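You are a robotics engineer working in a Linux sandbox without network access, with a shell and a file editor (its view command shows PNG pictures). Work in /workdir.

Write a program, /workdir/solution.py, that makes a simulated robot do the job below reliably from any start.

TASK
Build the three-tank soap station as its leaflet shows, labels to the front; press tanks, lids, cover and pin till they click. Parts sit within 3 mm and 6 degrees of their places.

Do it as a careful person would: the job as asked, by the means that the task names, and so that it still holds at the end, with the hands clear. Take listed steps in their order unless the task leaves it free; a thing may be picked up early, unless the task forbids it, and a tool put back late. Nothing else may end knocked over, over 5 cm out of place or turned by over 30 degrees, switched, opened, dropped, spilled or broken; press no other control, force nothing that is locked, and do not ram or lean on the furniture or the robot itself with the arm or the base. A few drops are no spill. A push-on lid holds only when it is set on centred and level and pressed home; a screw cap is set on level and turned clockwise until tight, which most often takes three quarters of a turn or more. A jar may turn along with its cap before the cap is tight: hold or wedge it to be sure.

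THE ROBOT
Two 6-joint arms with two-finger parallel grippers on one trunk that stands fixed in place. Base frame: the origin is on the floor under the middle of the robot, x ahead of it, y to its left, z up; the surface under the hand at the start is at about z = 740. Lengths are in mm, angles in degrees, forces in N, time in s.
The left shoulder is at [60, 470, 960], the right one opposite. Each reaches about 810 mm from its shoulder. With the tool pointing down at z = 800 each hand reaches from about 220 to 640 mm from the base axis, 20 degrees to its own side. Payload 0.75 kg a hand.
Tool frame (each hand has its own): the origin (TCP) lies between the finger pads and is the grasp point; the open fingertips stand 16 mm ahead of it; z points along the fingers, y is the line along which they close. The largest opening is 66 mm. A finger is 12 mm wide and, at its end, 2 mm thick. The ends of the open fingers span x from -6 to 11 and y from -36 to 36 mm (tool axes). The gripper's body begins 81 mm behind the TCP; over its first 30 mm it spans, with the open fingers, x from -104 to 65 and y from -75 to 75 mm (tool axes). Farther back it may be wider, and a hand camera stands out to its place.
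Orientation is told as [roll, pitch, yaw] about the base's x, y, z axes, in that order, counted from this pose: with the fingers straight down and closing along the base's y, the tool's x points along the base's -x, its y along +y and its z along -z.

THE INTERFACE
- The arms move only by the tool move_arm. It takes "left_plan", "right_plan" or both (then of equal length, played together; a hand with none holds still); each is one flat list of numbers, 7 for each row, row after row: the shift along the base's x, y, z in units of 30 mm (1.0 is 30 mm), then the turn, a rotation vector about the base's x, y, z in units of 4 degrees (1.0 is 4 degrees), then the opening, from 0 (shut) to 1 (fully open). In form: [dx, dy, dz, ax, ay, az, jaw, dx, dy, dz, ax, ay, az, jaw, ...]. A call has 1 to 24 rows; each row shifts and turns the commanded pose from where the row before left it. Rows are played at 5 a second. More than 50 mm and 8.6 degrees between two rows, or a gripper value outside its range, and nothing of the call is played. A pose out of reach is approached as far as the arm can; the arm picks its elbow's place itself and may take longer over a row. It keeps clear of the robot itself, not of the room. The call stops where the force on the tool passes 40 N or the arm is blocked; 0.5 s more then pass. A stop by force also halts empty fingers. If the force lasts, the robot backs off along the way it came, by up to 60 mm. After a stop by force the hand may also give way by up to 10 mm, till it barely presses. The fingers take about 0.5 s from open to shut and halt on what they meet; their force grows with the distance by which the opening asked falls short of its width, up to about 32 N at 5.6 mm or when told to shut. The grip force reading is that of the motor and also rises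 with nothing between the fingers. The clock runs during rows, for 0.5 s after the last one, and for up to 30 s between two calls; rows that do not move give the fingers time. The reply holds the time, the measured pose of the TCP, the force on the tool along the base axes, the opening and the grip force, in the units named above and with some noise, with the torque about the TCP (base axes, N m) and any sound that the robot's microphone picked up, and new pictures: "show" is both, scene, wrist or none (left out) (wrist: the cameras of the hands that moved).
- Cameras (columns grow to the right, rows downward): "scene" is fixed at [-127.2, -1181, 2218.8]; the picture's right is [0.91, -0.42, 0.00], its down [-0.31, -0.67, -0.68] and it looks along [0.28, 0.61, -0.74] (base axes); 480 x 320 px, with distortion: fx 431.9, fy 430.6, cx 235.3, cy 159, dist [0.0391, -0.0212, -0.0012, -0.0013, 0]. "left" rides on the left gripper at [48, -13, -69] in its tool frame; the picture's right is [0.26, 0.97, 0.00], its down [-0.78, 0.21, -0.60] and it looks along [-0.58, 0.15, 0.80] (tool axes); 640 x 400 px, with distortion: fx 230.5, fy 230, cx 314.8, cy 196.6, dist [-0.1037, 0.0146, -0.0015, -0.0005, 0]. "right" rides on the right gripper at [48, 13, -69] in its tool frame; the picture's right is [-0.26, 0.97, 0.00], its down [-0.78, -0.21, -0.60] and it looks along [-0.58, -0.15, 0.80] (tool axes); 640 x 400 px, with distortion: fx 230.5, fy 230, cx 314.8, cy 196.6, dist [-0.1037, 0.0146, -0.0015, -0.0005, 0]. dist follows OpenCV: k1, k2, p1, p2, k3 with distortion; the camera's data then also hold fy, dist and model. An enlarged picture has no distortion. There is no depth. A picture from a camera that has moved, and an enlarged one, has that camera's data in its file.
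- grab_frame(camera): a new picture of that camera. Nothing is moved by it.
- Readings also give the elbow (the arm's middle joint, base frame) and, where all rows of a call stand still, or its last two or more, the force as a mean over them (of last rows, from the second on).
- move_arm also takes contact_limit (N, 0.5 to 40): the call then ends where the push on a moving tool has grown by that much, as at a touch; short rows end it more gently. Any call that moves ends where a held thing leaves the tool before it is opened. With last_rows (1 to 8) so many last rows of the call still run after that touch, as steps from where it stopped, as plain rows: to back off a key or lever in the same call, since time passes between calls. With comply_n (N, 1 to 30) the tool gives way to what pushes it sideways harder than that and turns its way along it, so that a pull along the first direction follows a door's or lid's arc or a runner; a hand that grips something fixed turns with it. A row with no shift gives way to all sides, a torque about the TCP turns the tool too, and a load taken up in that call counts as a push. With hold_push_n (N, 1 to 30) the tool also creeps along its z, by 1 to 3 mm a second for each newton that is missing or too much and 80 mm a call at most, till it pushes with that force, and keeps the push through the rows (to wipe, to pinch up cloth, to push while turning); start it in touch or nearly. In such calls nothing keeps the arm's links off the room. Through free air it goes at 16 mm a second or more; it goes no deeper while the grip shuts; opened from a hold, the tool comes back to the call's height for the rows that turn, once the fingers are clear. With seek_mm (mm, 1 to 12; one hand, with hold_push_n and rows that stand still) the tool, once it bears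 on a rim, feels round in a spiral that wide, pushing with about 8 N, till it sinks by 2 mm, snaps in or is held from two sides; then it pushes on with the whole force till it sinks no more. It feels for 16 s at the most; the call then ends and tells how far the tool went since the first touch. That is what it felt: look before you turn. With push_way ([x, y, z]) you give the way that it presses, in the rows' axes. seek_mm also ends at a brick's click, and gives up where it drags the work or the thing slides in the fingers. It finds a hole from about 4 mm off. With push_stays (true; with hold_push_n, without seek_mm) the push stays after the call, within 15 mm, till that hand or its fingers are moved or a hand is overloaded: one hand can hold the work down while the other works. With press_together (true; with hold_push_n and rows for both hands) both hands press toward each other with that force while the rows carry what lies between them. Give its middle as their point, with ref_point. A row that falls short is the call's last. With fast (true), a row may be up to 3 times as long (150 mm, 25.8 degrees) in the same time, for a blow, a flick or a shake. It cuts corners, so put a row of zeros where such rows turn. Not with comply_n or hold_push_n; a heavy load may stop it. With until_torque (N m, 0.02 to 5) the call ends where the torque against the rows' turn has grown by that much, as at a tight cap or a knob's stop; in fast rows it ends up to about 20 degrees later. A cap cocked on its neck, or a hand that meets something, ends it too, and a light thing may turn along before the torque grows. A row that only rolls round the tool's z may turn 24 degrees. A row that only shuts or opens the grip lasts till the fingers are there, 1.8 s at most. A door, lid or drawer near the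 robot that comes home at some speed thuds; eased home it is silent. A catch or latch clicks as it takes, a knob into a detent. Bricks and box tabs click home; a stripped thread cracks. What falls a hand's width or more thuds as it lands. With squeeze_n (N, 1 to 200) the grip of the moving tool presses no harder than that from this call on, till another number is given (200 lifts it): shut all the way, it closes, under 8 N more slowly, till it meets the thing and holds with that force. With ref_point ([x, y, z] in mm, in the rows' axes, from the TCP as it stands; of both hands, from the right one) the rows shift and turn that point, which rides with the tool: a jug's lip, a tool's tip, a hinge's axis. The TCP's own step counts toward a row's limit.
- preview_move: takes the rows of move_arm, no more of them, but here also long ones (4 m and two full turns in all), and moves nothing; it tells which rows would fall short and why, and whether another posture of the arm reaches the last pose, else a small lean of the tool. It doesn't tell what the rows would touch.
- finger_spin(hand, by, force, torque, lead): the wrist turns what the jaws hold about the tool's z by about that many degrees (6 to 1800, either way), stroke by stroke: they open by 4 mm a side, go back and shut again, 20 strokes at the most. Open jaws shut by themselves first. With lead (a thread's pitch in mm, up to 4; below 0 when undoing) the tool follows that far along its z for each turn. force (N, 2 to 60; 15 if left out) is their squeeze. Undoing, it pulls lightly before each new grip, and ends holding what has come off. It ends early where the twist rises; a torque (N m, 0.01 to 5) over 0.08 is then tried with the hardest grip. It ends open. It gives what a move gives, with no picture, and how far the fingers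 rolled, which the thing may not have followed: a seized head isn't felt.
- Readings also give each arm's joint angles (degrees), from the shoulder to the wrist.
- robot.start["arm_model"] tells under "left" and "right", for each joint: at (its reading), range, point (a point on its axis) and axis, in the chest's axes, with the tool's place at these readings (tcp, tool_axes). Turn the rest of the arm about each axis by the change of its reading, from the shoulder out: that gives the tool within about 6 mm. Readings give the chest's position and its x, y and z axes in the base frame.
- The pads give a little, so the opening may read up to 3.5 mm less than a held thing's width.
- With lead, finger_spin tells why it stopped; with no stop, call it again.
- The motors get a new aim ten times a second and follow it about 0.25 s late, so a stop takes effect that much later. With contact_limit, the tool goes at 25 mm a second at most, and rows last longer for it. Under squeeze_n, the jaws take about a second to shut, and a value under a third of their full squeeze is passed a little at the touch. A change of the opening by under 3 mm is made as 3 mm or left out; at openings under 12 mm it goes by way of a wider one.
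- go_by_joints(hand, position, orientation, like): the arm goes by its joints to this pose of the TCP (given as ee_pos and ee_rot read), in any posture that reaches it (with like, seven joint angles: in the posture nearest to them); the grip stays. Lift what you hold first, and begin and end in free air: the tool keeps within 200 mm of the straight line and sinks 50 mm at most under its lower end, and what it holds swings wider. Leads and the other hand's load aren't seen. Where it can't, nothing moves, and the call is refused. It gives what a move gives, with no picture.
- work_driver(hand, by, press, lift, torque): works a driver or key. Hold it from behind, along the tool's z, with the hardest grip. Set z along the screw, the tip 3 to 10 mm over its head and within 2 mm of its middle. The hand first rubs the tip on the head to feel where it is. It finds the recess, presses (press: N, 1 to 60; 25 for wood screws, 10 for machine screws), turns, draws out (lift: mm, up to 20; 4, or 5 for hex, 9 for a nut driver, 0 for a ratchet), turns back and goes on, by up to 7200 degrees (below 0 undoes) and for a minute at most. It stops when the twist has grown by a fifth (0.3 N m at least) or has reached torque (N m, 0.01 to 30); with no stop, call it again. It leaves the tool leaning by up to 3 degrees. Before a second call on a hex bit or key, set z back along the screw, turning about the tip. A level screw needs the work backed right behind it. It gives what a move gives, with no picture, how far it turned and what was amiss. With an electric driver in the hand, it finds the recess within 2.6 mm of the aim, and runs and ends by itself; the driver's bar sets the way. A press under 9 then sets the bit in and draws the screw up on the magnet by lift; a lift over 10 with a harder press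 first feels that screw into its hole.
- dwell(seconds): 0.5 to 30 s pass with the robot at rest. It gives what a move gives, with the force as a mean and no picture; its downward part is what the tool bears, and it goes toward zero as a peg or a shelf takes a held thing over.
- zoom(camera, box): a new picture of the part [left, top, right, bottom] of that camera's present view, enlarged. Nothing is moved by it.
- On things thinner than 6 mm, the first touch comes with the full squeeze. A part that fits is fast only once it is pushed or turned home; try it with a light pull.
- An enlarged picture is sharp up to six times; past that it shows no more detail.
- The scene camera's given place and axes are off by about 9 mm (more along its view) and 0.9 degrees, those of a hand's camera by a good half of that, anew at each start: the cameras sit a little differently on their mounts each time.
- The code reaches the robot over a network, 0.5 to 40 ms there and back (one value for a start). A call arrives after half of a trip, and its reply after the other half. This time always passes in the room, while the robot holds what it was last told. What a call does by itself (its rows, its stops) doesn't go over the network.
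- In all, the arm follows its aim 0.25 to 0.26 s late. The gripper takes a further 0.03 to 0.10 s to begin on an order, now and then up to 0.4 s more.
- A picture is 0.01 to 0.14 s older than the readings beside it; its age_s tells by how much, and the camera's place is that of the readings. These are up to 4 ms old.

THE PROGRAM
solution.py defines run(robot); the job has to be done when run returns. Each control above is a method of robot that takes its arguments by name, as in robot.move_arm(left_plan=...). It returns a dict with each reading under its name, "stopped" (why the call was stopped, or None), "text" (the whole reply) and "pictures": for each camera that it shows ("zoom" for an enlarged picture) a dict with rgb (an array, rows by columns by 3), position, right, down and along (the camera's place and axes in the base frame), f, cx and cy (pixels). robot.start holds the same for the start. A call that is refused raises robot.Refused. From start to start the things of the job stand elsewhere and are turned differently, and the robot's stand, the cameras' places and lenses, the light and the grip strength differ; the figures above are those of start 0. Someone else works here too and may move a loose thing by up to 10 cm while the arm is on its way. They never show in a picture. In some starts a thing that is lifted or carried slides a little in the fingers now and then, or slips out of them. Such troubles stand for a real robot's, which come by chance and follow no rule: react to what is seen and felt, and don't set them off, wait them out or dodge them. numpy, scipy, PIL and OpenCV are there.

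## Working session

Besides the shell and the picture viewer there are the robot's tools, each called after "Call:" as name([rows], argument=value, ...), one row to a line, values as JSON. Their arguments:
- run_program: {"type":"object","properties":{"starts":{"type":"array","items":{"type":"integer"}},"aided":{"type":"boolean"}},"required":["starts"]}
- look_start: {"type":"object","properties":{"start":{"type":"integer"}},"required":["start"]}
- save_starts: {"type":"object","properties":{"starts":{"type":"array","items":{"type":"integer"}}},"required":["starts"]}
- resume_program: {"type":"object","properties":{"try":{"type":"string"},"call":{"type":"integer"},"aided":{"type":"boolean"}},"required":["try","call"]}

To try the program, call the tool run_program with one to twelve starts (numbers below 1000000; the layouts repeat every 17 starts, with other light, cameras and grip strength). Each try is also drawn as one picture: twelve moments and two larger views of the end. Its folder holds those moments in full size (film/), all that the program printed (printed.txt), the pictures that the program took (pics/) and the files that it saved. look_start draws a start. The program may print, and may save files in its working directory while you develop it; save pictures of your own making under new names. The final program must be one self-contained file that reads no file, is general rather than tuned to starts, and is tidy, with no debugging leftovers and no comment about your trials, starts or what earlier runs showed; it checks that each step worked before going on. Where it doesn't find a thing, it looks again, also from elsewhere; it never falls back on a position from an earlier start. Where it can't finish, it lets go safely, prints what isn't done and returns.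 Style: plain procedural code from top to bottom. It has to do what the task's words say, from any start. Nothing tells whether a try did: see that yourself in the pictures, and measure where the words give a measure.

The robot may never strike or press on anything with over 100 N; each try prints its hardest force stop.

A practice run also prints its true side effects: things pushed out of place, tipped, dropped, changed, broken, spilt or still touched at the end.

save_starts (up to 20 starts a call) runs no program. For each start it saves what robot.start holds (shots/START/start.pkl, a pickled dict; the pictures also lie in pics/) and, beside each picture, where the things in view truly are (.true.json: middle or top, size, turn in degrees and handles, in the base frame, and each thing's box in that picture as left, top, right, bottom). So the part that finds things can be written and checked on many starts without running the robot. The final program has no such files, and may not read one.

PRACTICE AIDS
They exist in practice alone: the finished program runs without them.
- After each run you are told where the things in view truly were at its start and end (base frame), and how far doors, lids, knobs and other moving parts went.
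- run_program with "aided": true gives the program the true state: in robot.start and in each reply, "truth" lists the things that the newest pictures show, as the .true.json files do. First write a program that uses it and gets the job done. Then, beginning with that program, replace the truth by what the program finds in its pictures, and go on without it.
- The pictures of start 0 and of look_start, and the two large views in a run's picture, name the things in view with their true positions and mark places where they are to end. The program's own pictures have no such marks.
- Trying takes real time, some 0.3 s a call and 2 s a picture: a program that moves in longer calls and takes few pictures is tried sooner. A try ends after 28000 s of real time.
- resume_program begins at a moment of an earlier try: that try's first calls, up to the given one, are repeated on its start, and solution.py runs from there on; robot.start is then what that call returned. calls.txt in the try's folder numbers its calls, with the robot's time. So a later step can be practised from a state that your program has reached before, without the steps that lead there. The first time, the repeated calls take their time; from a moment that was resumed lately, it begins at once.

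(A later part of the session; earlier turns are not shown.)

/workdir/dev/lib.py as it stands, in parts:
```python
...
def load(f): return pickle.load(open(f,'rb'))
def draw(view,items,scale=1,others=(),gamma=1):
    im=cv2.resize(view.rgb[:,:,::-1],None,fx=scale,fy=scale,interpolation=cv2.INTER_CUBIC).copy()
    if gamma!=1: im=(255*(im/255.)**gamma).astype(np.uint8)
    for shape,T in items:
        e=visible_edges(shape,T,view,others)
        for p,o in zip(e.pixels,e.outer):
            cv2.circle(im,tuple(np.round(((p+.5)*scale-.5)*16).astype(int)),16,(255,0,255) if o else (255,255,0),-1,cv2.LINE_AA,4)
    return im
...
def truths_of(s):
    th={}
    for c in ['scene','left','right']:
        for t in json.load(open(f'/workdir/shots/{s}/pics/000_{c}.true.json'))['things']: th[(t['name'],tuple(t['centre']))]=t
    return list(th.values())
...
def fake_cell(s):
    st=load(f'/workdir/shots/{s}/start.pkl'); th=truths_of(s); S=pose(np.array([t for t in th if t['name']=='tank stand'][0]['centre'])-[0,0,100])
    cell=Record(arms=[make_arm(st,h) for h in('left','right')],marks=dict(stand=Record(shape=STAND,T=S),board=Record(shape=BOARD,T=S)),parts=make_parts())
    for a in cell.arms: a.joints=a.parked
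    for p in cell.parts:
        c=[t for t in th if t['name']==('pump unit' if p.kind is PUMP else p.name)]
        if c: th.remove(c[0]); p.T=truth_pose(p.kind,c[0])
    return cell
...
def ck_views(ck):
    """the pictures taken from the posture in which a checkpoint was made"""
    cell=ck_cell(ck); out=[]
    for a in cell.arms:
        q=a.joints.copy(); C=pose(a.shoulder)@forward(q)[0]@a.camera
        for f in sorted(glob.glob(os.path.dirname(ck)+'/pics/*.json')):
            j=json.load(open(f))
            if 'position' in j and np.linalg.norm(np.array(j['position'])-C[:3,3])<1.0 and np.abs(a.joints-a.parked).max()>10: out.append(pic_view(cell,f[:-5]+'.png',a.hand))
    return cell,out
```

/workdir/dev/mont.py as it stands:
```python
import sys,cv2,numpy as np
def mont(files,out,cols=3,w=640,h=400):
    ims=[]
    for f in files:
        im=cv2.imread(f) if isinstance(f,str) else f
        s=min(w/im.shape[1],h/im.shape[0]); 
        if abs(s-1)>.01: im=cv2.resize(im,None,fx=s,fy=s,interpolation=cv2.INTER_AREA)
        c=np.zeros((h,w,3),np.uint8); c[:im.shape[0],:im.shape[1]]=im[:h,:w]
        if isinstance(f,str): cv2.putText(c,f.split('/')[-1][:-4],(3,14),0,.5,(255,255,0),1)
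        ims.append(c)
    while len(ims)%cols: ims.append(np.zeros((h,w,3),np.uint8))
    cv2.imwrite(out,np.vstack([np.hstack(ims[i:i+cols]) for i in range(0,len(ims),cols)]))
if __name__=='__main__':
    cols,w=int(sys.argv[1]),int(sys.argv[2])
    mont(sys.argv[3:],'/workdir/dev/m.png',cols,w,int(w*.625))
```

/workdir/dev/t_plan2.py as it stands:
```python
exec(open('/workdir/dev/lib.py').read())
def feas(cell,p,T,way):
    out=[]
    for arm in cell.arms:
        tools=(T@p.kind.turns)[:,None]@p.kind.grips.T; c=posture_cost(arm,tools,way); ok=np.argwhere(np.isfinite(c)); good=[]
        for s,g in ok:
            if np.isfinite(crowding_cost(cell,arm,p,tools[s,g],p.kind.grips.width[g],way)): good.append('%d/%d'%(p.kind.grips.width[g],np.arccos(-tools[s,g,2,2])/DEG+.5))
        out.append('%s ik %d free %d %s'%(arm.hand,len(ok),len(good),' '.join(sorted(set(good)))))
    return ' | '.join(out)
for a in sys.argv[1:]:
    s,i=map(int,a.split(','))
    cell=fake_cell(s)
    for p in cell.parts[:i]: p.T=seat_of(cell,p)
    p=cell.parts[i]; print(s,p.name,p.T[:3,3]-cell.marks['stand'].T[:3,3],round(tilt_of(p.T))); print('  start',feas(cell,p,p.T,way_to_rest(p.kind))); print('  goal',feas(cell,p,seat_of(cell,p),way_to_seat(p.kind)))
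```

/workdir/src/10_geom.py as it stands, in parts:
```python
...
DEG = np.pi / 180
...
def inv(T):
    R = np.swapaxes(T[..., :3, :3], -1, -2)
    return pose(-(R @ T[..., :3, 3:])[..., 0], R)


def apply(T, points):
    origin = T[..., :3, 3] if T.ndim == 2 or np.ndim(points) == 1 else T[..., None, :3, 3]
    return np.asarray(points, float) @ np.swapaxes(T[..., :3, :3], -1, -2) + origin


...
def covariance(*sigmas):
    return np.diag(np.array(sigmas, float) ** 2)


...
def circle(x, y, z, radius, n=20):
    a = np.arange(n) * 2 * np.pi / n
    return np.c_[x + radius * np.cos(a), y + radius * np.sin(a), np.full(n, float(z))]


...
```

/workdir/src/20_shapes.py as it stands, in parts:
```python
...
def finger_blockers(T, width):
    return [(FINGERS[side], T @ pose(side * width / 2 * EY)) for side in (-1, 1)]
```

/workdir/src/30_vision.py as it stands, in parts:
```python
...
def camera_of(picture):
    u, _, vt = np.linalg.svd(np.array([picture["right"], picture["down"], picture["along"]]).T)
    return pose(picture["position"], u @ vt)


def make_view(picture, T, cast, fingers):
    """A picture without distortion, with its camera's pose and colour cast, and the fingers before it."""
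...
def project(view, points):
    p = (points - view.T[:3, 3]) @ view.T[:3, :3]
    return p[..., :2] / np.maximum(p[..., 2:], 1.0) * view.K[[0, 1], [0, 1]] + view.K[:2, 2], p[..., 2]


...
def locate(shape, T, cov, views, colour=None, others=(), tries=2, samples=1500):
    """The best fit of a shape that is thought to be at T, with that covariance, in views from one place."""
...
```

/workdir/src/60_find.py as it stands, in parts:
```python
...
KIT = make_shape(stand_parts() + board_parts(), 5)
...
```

View /workdir/dev/m.png

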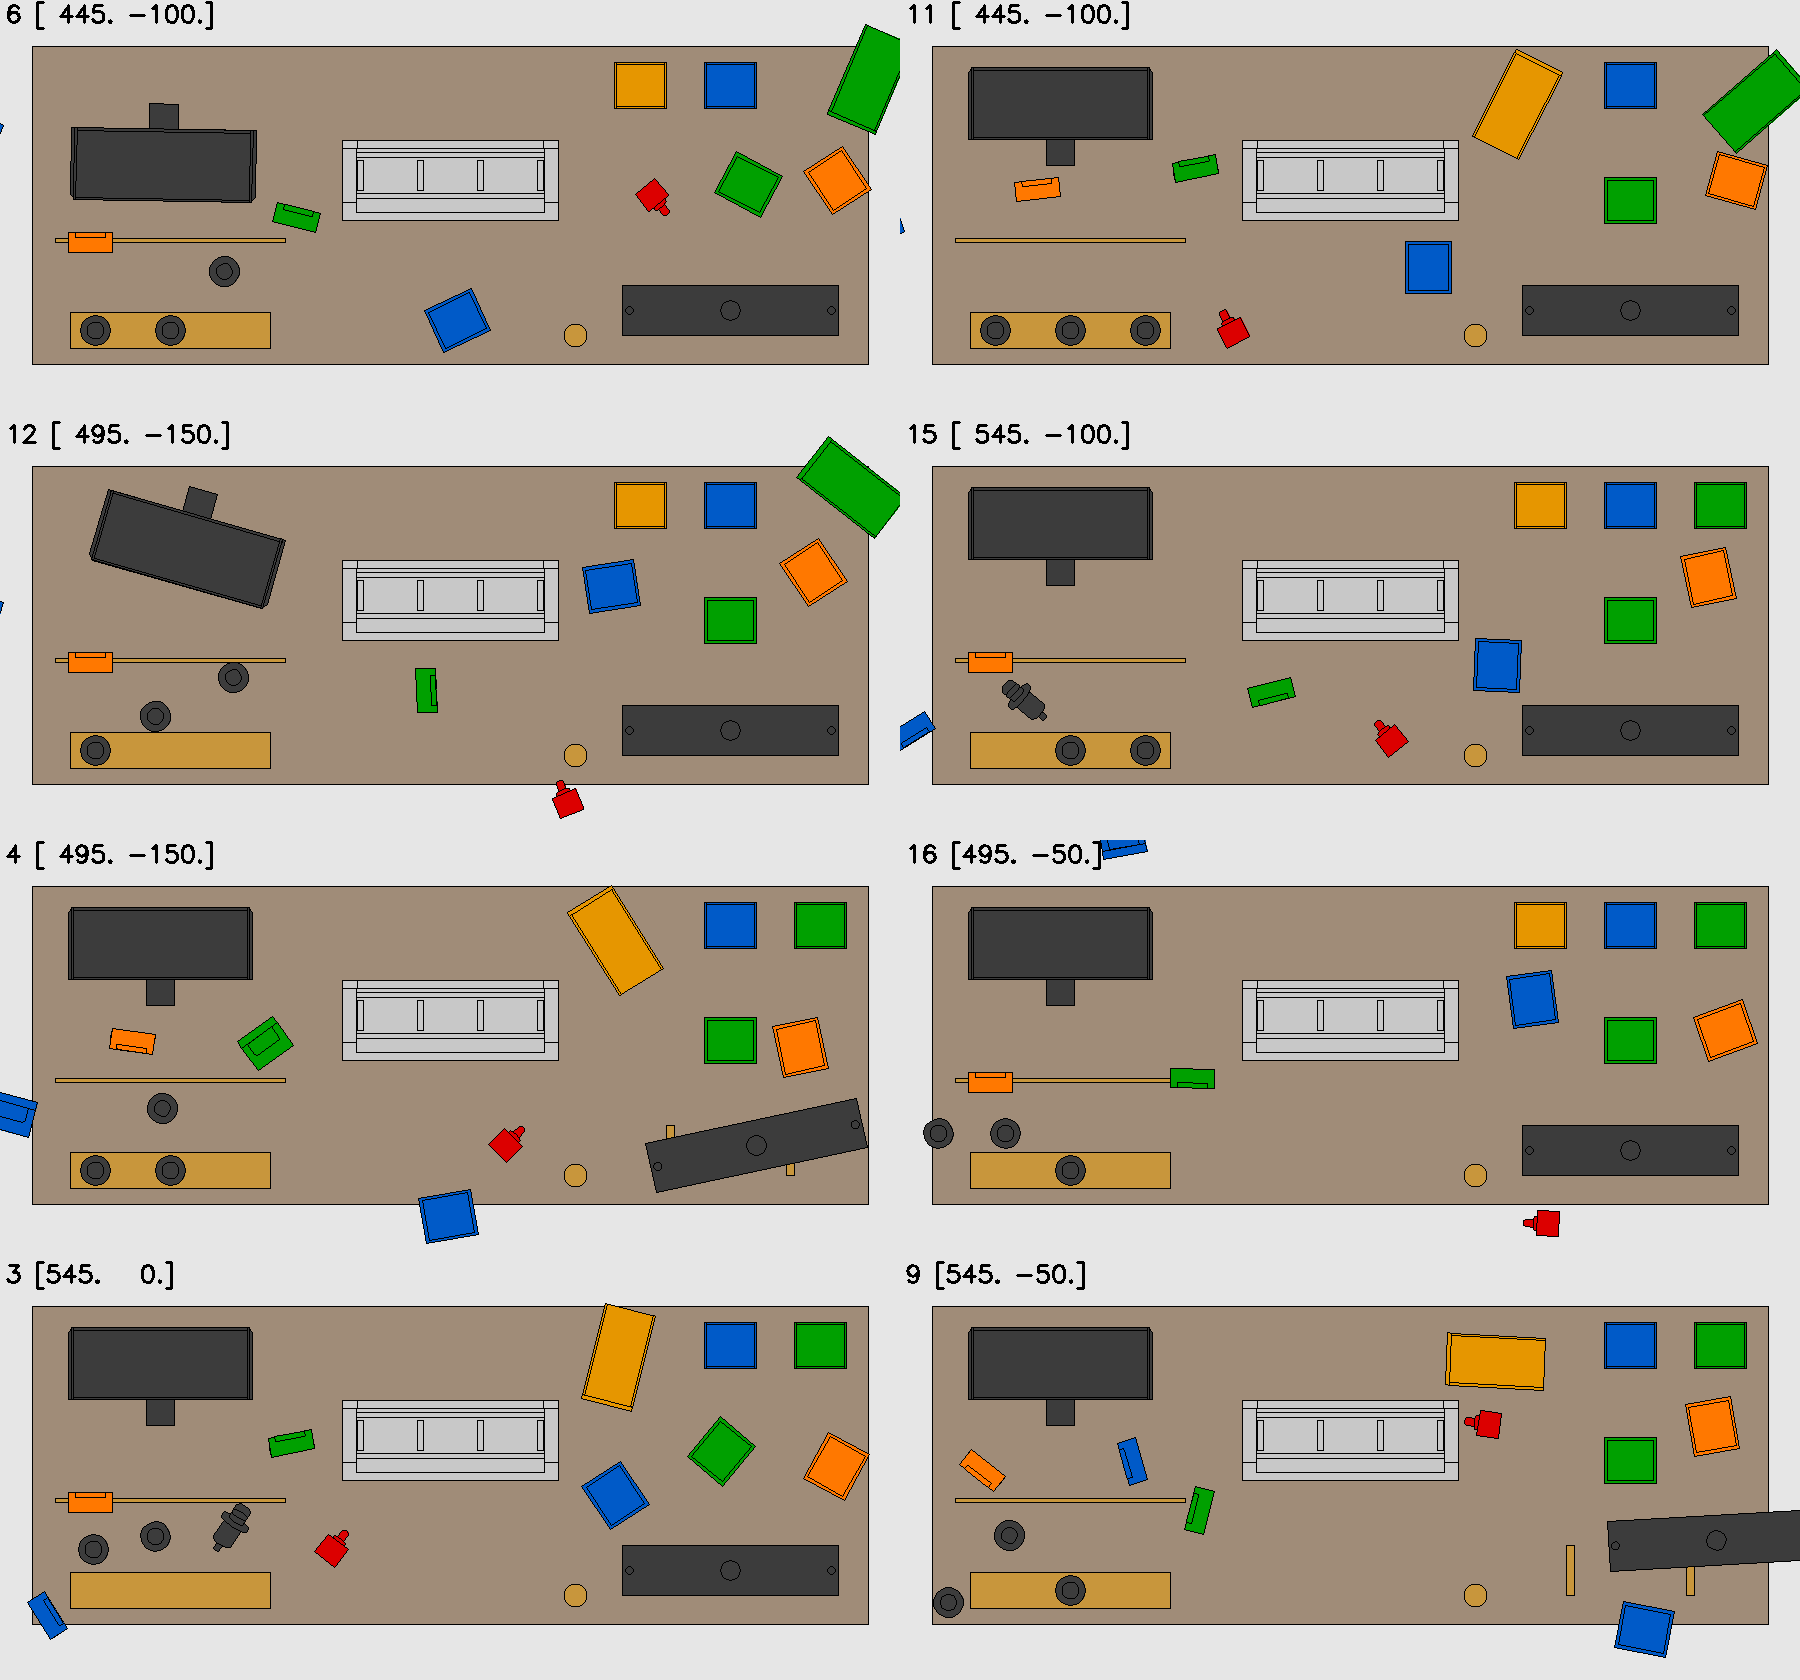

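```bash
cd /workdir; export OMP_NUM_THREADS=1 OPENBLAS_NUM_THREADS=1; sed -i 's/np.arccos(-tools\[s,g,2,2\])/np.arccos(np.clip(-tools[s,g,2,2],-1,1))/' dev/t_plan2.py; python3 dev/t_plan2.py 6,0 11,0 12,0 15,0 4,4 4,6 16,6 3,8 9,8 3,11 0,14 1,14 2,14 16,14 | cut -c1-260
```

```text
6 drip pan [ 15.35 287.22   0.  ] 0
  start left ik 17 free 17 2/0 29/0 29/10 29/20 29/30 29/40 | right ik 0 free 0 
  goal left ik 0 free 0  | right ik 30 free 4 29/10 29/20 29/30
11 drip pan [ 76.65 290.     0.  ] 0
  start left ik 27 free 15 2/0 29/0 29/10 29/20 | right ik 0 free 0 
  goal left ik 0 free 0  | right ik 30 free 4 29/10 29/20 29/30
12 drip pan [ 50.84 263.49   0.  ] 0
  start left ik 7 free 7 2/0 29/20 29/30 29/40 | right ik 0 free 0 
  goal left ik 0 free 0  | right ik 28 free 0 
15 drip pan [ 76.65 290.     0.  ] 0
  start left ik 20 free 10 2/0 29/0 29/10 29/20 29/30 | right ik 0 free 0 
  goal left ik 0 free 0  | right ik 20 free 10 29/10 29/20 29/30 29/40 29/50 29/60
4 green push plate [-37.56 174.42   9.8 ] 90
  start left ik 0 free 0  | right ik 60 free 0 
  goal left ik 10 free 0  | right ik 143 free 27 44/20 44/30 44/40 44/50 44/60 44/70
4 blue push plate [-111.39  443.66   -0.2 ] 90
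  start left ik 65 free 0  | right ik 0 free 0 
  goal left ik 0 free 0  | right ik 147 free 27 44/20 44/30 44/40 44/50 44/60 44/70
16 blue push plate [200.73 231.13  -0.2 ] 90
  start left ik 12 free 0  | right ik 0 free 0 
  goal left ik 6 free 0  | right ik 143 free 27 44/20 44/30 44/40 44/50 44/60 44/70
3 lotion tank [  35.46 -156.15   23.  ] 90
  start left ik 0 free 0  | right ik 33 free 0 
  goal left ik 103 free 1 46/40 | right ik 103 free 1 46/40
9 lotion tank [ 81.56 -96.07  23.  ] 90
  start left ik 0 free 0  | right ik 25 free 0 
  goal left ik 18 free 0  | right ik 142 free 4 2/30 46/30 46/40
3 lotion lid [ -26. -386.    0.] 0
  start left ik 0 free 0  | right ik 290 free 212 46/0 46/10 46/20 46/30 46/40 52/0 52/10 52/20 52/30 52/40 52/50 52/60
  goal left ik 144 free 6 46/50 46/60 | right ik 144 free 6 46/50 46/60
0 lock pin [ -34.62 -189.1     9.4 ] 101
  start left ik 0 free 0  | right ik 380 free 28 26/19 26/29 26/39 26/49
  goal left ik 204 free 160 26/100 26/110 26/50 26/60 26/70 26/80 26/90 6/40 6/50 6/60 6/70 | right ik 312 free 240 26/100 26/110 26/20 26/30 26/40 26/50 26/60 26/70 26/80 26/90 6/20 6/30 6/40 6/50 6/60 6/70
1 lock pin [-190.59 -330.56   -6.71] 72
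  start left ik 0 free 0  | right ik 384 free 0 
  goal left ik 148 free 124 26/100 26/110 26/60 26/70 26/80 26/90 6/50 6/60 6/70 | right ik 304 free 212 26/100 26/110 26/30 26/40 26/50 26/60 26/70 26/80 26/90 6/30 6/40 6/50 6/60 6/70
2 lock pin [-190.84 -266.1    -6.71] 72
  start left ik 0 free 0  | right ik 408 free 0 
  goal left ik 148 free 124 26/100 26/110 26/60 26/70 26/80 26/90 6/50 6/60 6/70 | right ik 304 free 212 26/100 26/110 26/30 26/40 26/50 26/60 26/70 26/80 26/90 6/30 6/40 6/50 6/60 6/70
16 lock pin [-202.39 -173.66   -0.6 ] 101
  start left ik 0 free 0  | right ik 300 free 0 
  goal left ik 148 free 124 26/100 26/110 26/60 26/70 26/80 26/90 6/50 6/60 6/70 | right ik 304 free 212 26/100 26/110 26/30 26/40 26/50 26/60 26/70 26/80 26/90 6/30 6/40 6/50 6/60 6/70
```

```bash
cd /workdir; python3 - <<'E'
import json,glob
for s in range(17):
    th={}
    for c in ['scene','left','right']:
        for t in json.load(open(f'shots/{s}/pics/000_{c}.true.json'))['things']: th[(t['name'],tuple(t['centre']))]=t
    S=[t for t in th.values() if t['name']=='tank stand'][0]['centre']
    known=('tank stand','drip pan','pump unit','plate',' tank',' lid','top cover','lock pin')
    print(s,[(t['name'],[round(a-b) for a,b in zip(t['centre'],(S[0],S[1],750))],t.get('size'),t.get('yaw')) for t in th.values() if not any(k in t['name'] for k in known)])
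E
python3 dev/mont.py 2 900 shots/16/pics/000_{scene,left}.png shots/4/pics/000_{scene,left}.png
```

```text
0 []
1 []
2 []
3 []
4 []
5 []
6 []
7 []
8 []
9 []
10 []
11 []
12 []
13 []
14 []
15 []
16 []
```

View /workdir/dev/m.png

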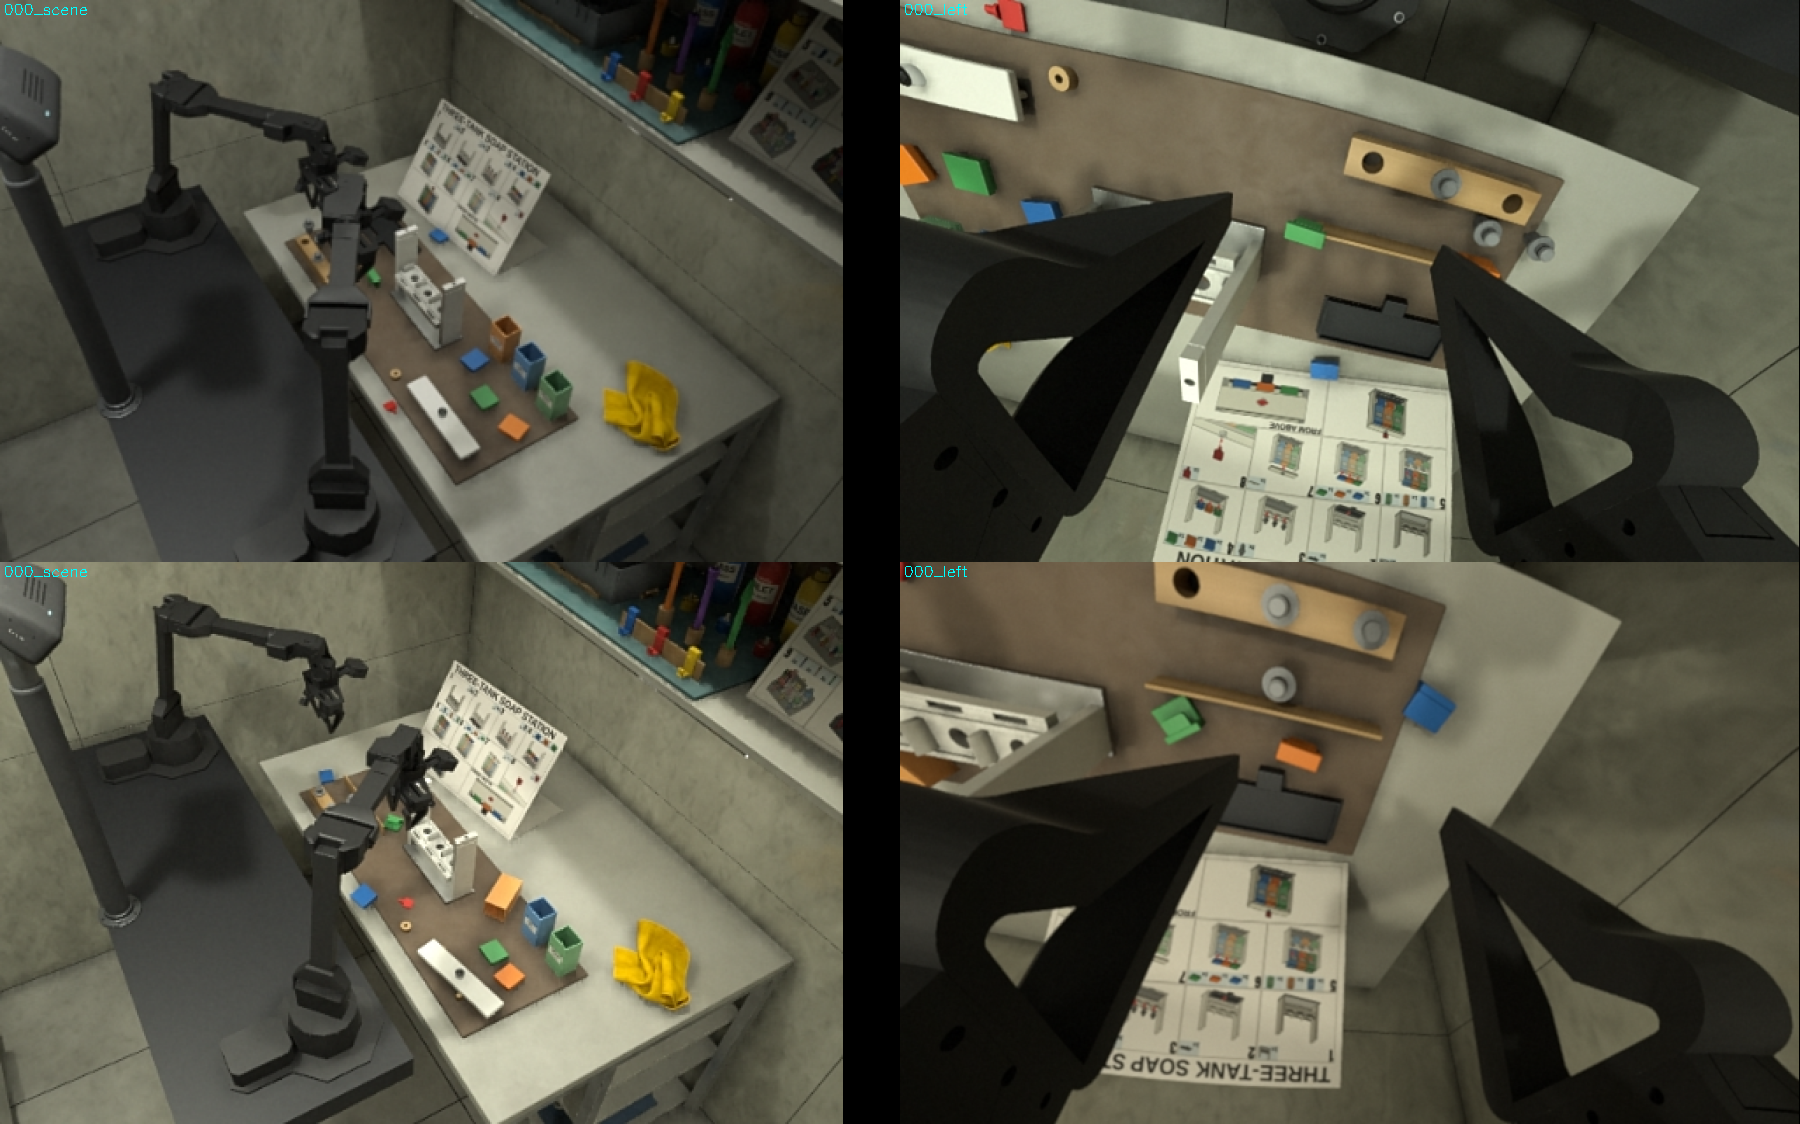

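```bash
cd /workdir; export OMP_NUM_THREADS=1 OPENBLAS_NUM_THREADS=1; ls runs; python3 - <<'E'
exec(open('/workdir/dev/lib.py').read())
for s in (16,4,8,11): print(s,[(t['name'],t['centre'],t['size'],t['yaw'],t['tilt']) for t in truths_of(s) if 'blue push' in t['name'] or 'stand' in t['name']])
ims=[]
for s in (16,4,3,0,12,9):
    st=load(f'shots/{s}/start.pkl'); cell=fake_cell(s); S=cell.marks['stand'].T
    p=st['pictures']['left']; v=make_view(p,camera_of(p),(0,0),[])
    v.fingers=finger_blockers(inv(cell.arms[0].camera),66)
    H=np.zeros((6,6)); c=v.T[:3,3]
    lever=np.eye(6); lever[:3,3:]=np.cross(np.eye(3),S[:3,3]-c).T*DEG
    f=locate(KIT,S,lever@covariance(8,8,8,3,3,3)@lever.T,[v],tries=6,samples=8000)
    v.T=S@inv(f.T)@v.T
    im=draw(v,[(KIT,S)],scale=1.5)
    for x in (170,190,210,230):
        pts=apply(S,[(x,y,-10) for y in range(0,501,50)]); px,d=project(v,pts)
        for q,y in zip(px,range(0,501,50)): cv2.circle(im,tuple((q*1.5).astype(int)),2,(0,0,255) if y%100 else (0,255,0),-1)
    cv2.putText(im,'%d %.2f'%(s,f.score),(5,22),0,.8,(0,255,255),2); ims.append(im)
mont(ims,'dev/m.png',2,960,600)
E
```

```text
002_start1
003_start1
004_start1
005_start1
006_start2
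007_start11
008_start7
009_start1
009_start11
009_start8
010_start1
011_start1
012_start11
012_start3
013_start3
014_start1
014_start3
014_start4
014_start9
015_start0
015_start8
016_start0
017_start0
018_start0
019_start0
16 [('blue push plate', [678.0, 178.0, 750.0], [44.0, 20.0, 36.0], -80.0, 90), ('tank stand', [495.0, -50.0, 850.0], [216.0, 80.0, 200.0], -90.0, 0)]
4 [('blue push plate', [401.0, 289.0, 750.0], [44.0, 20.0, 36.0], 75.0, 90), ('tank stand', [495.0, -150.0, 850.0], [216.0, 80.0, 200.0], -90.0, 0)]
8 [('blue push plate', [445.0, 424.0, 758.0], [44.0, 20.0, 36.0], -174.0, 0), ('tank stand', [445.0, 0.0, 850.0], [216.0, 80.0, 200.0], -90.0, 0)]
11 [('blue push plate', [409.0, 370.0, 750.0], [44.0, 20.0, 36.0], 18.0, 90), ('tank stand', [445.0, -100.0, 850.0], [216.0, 80.0, 200.0], -90.0, 0)]
```

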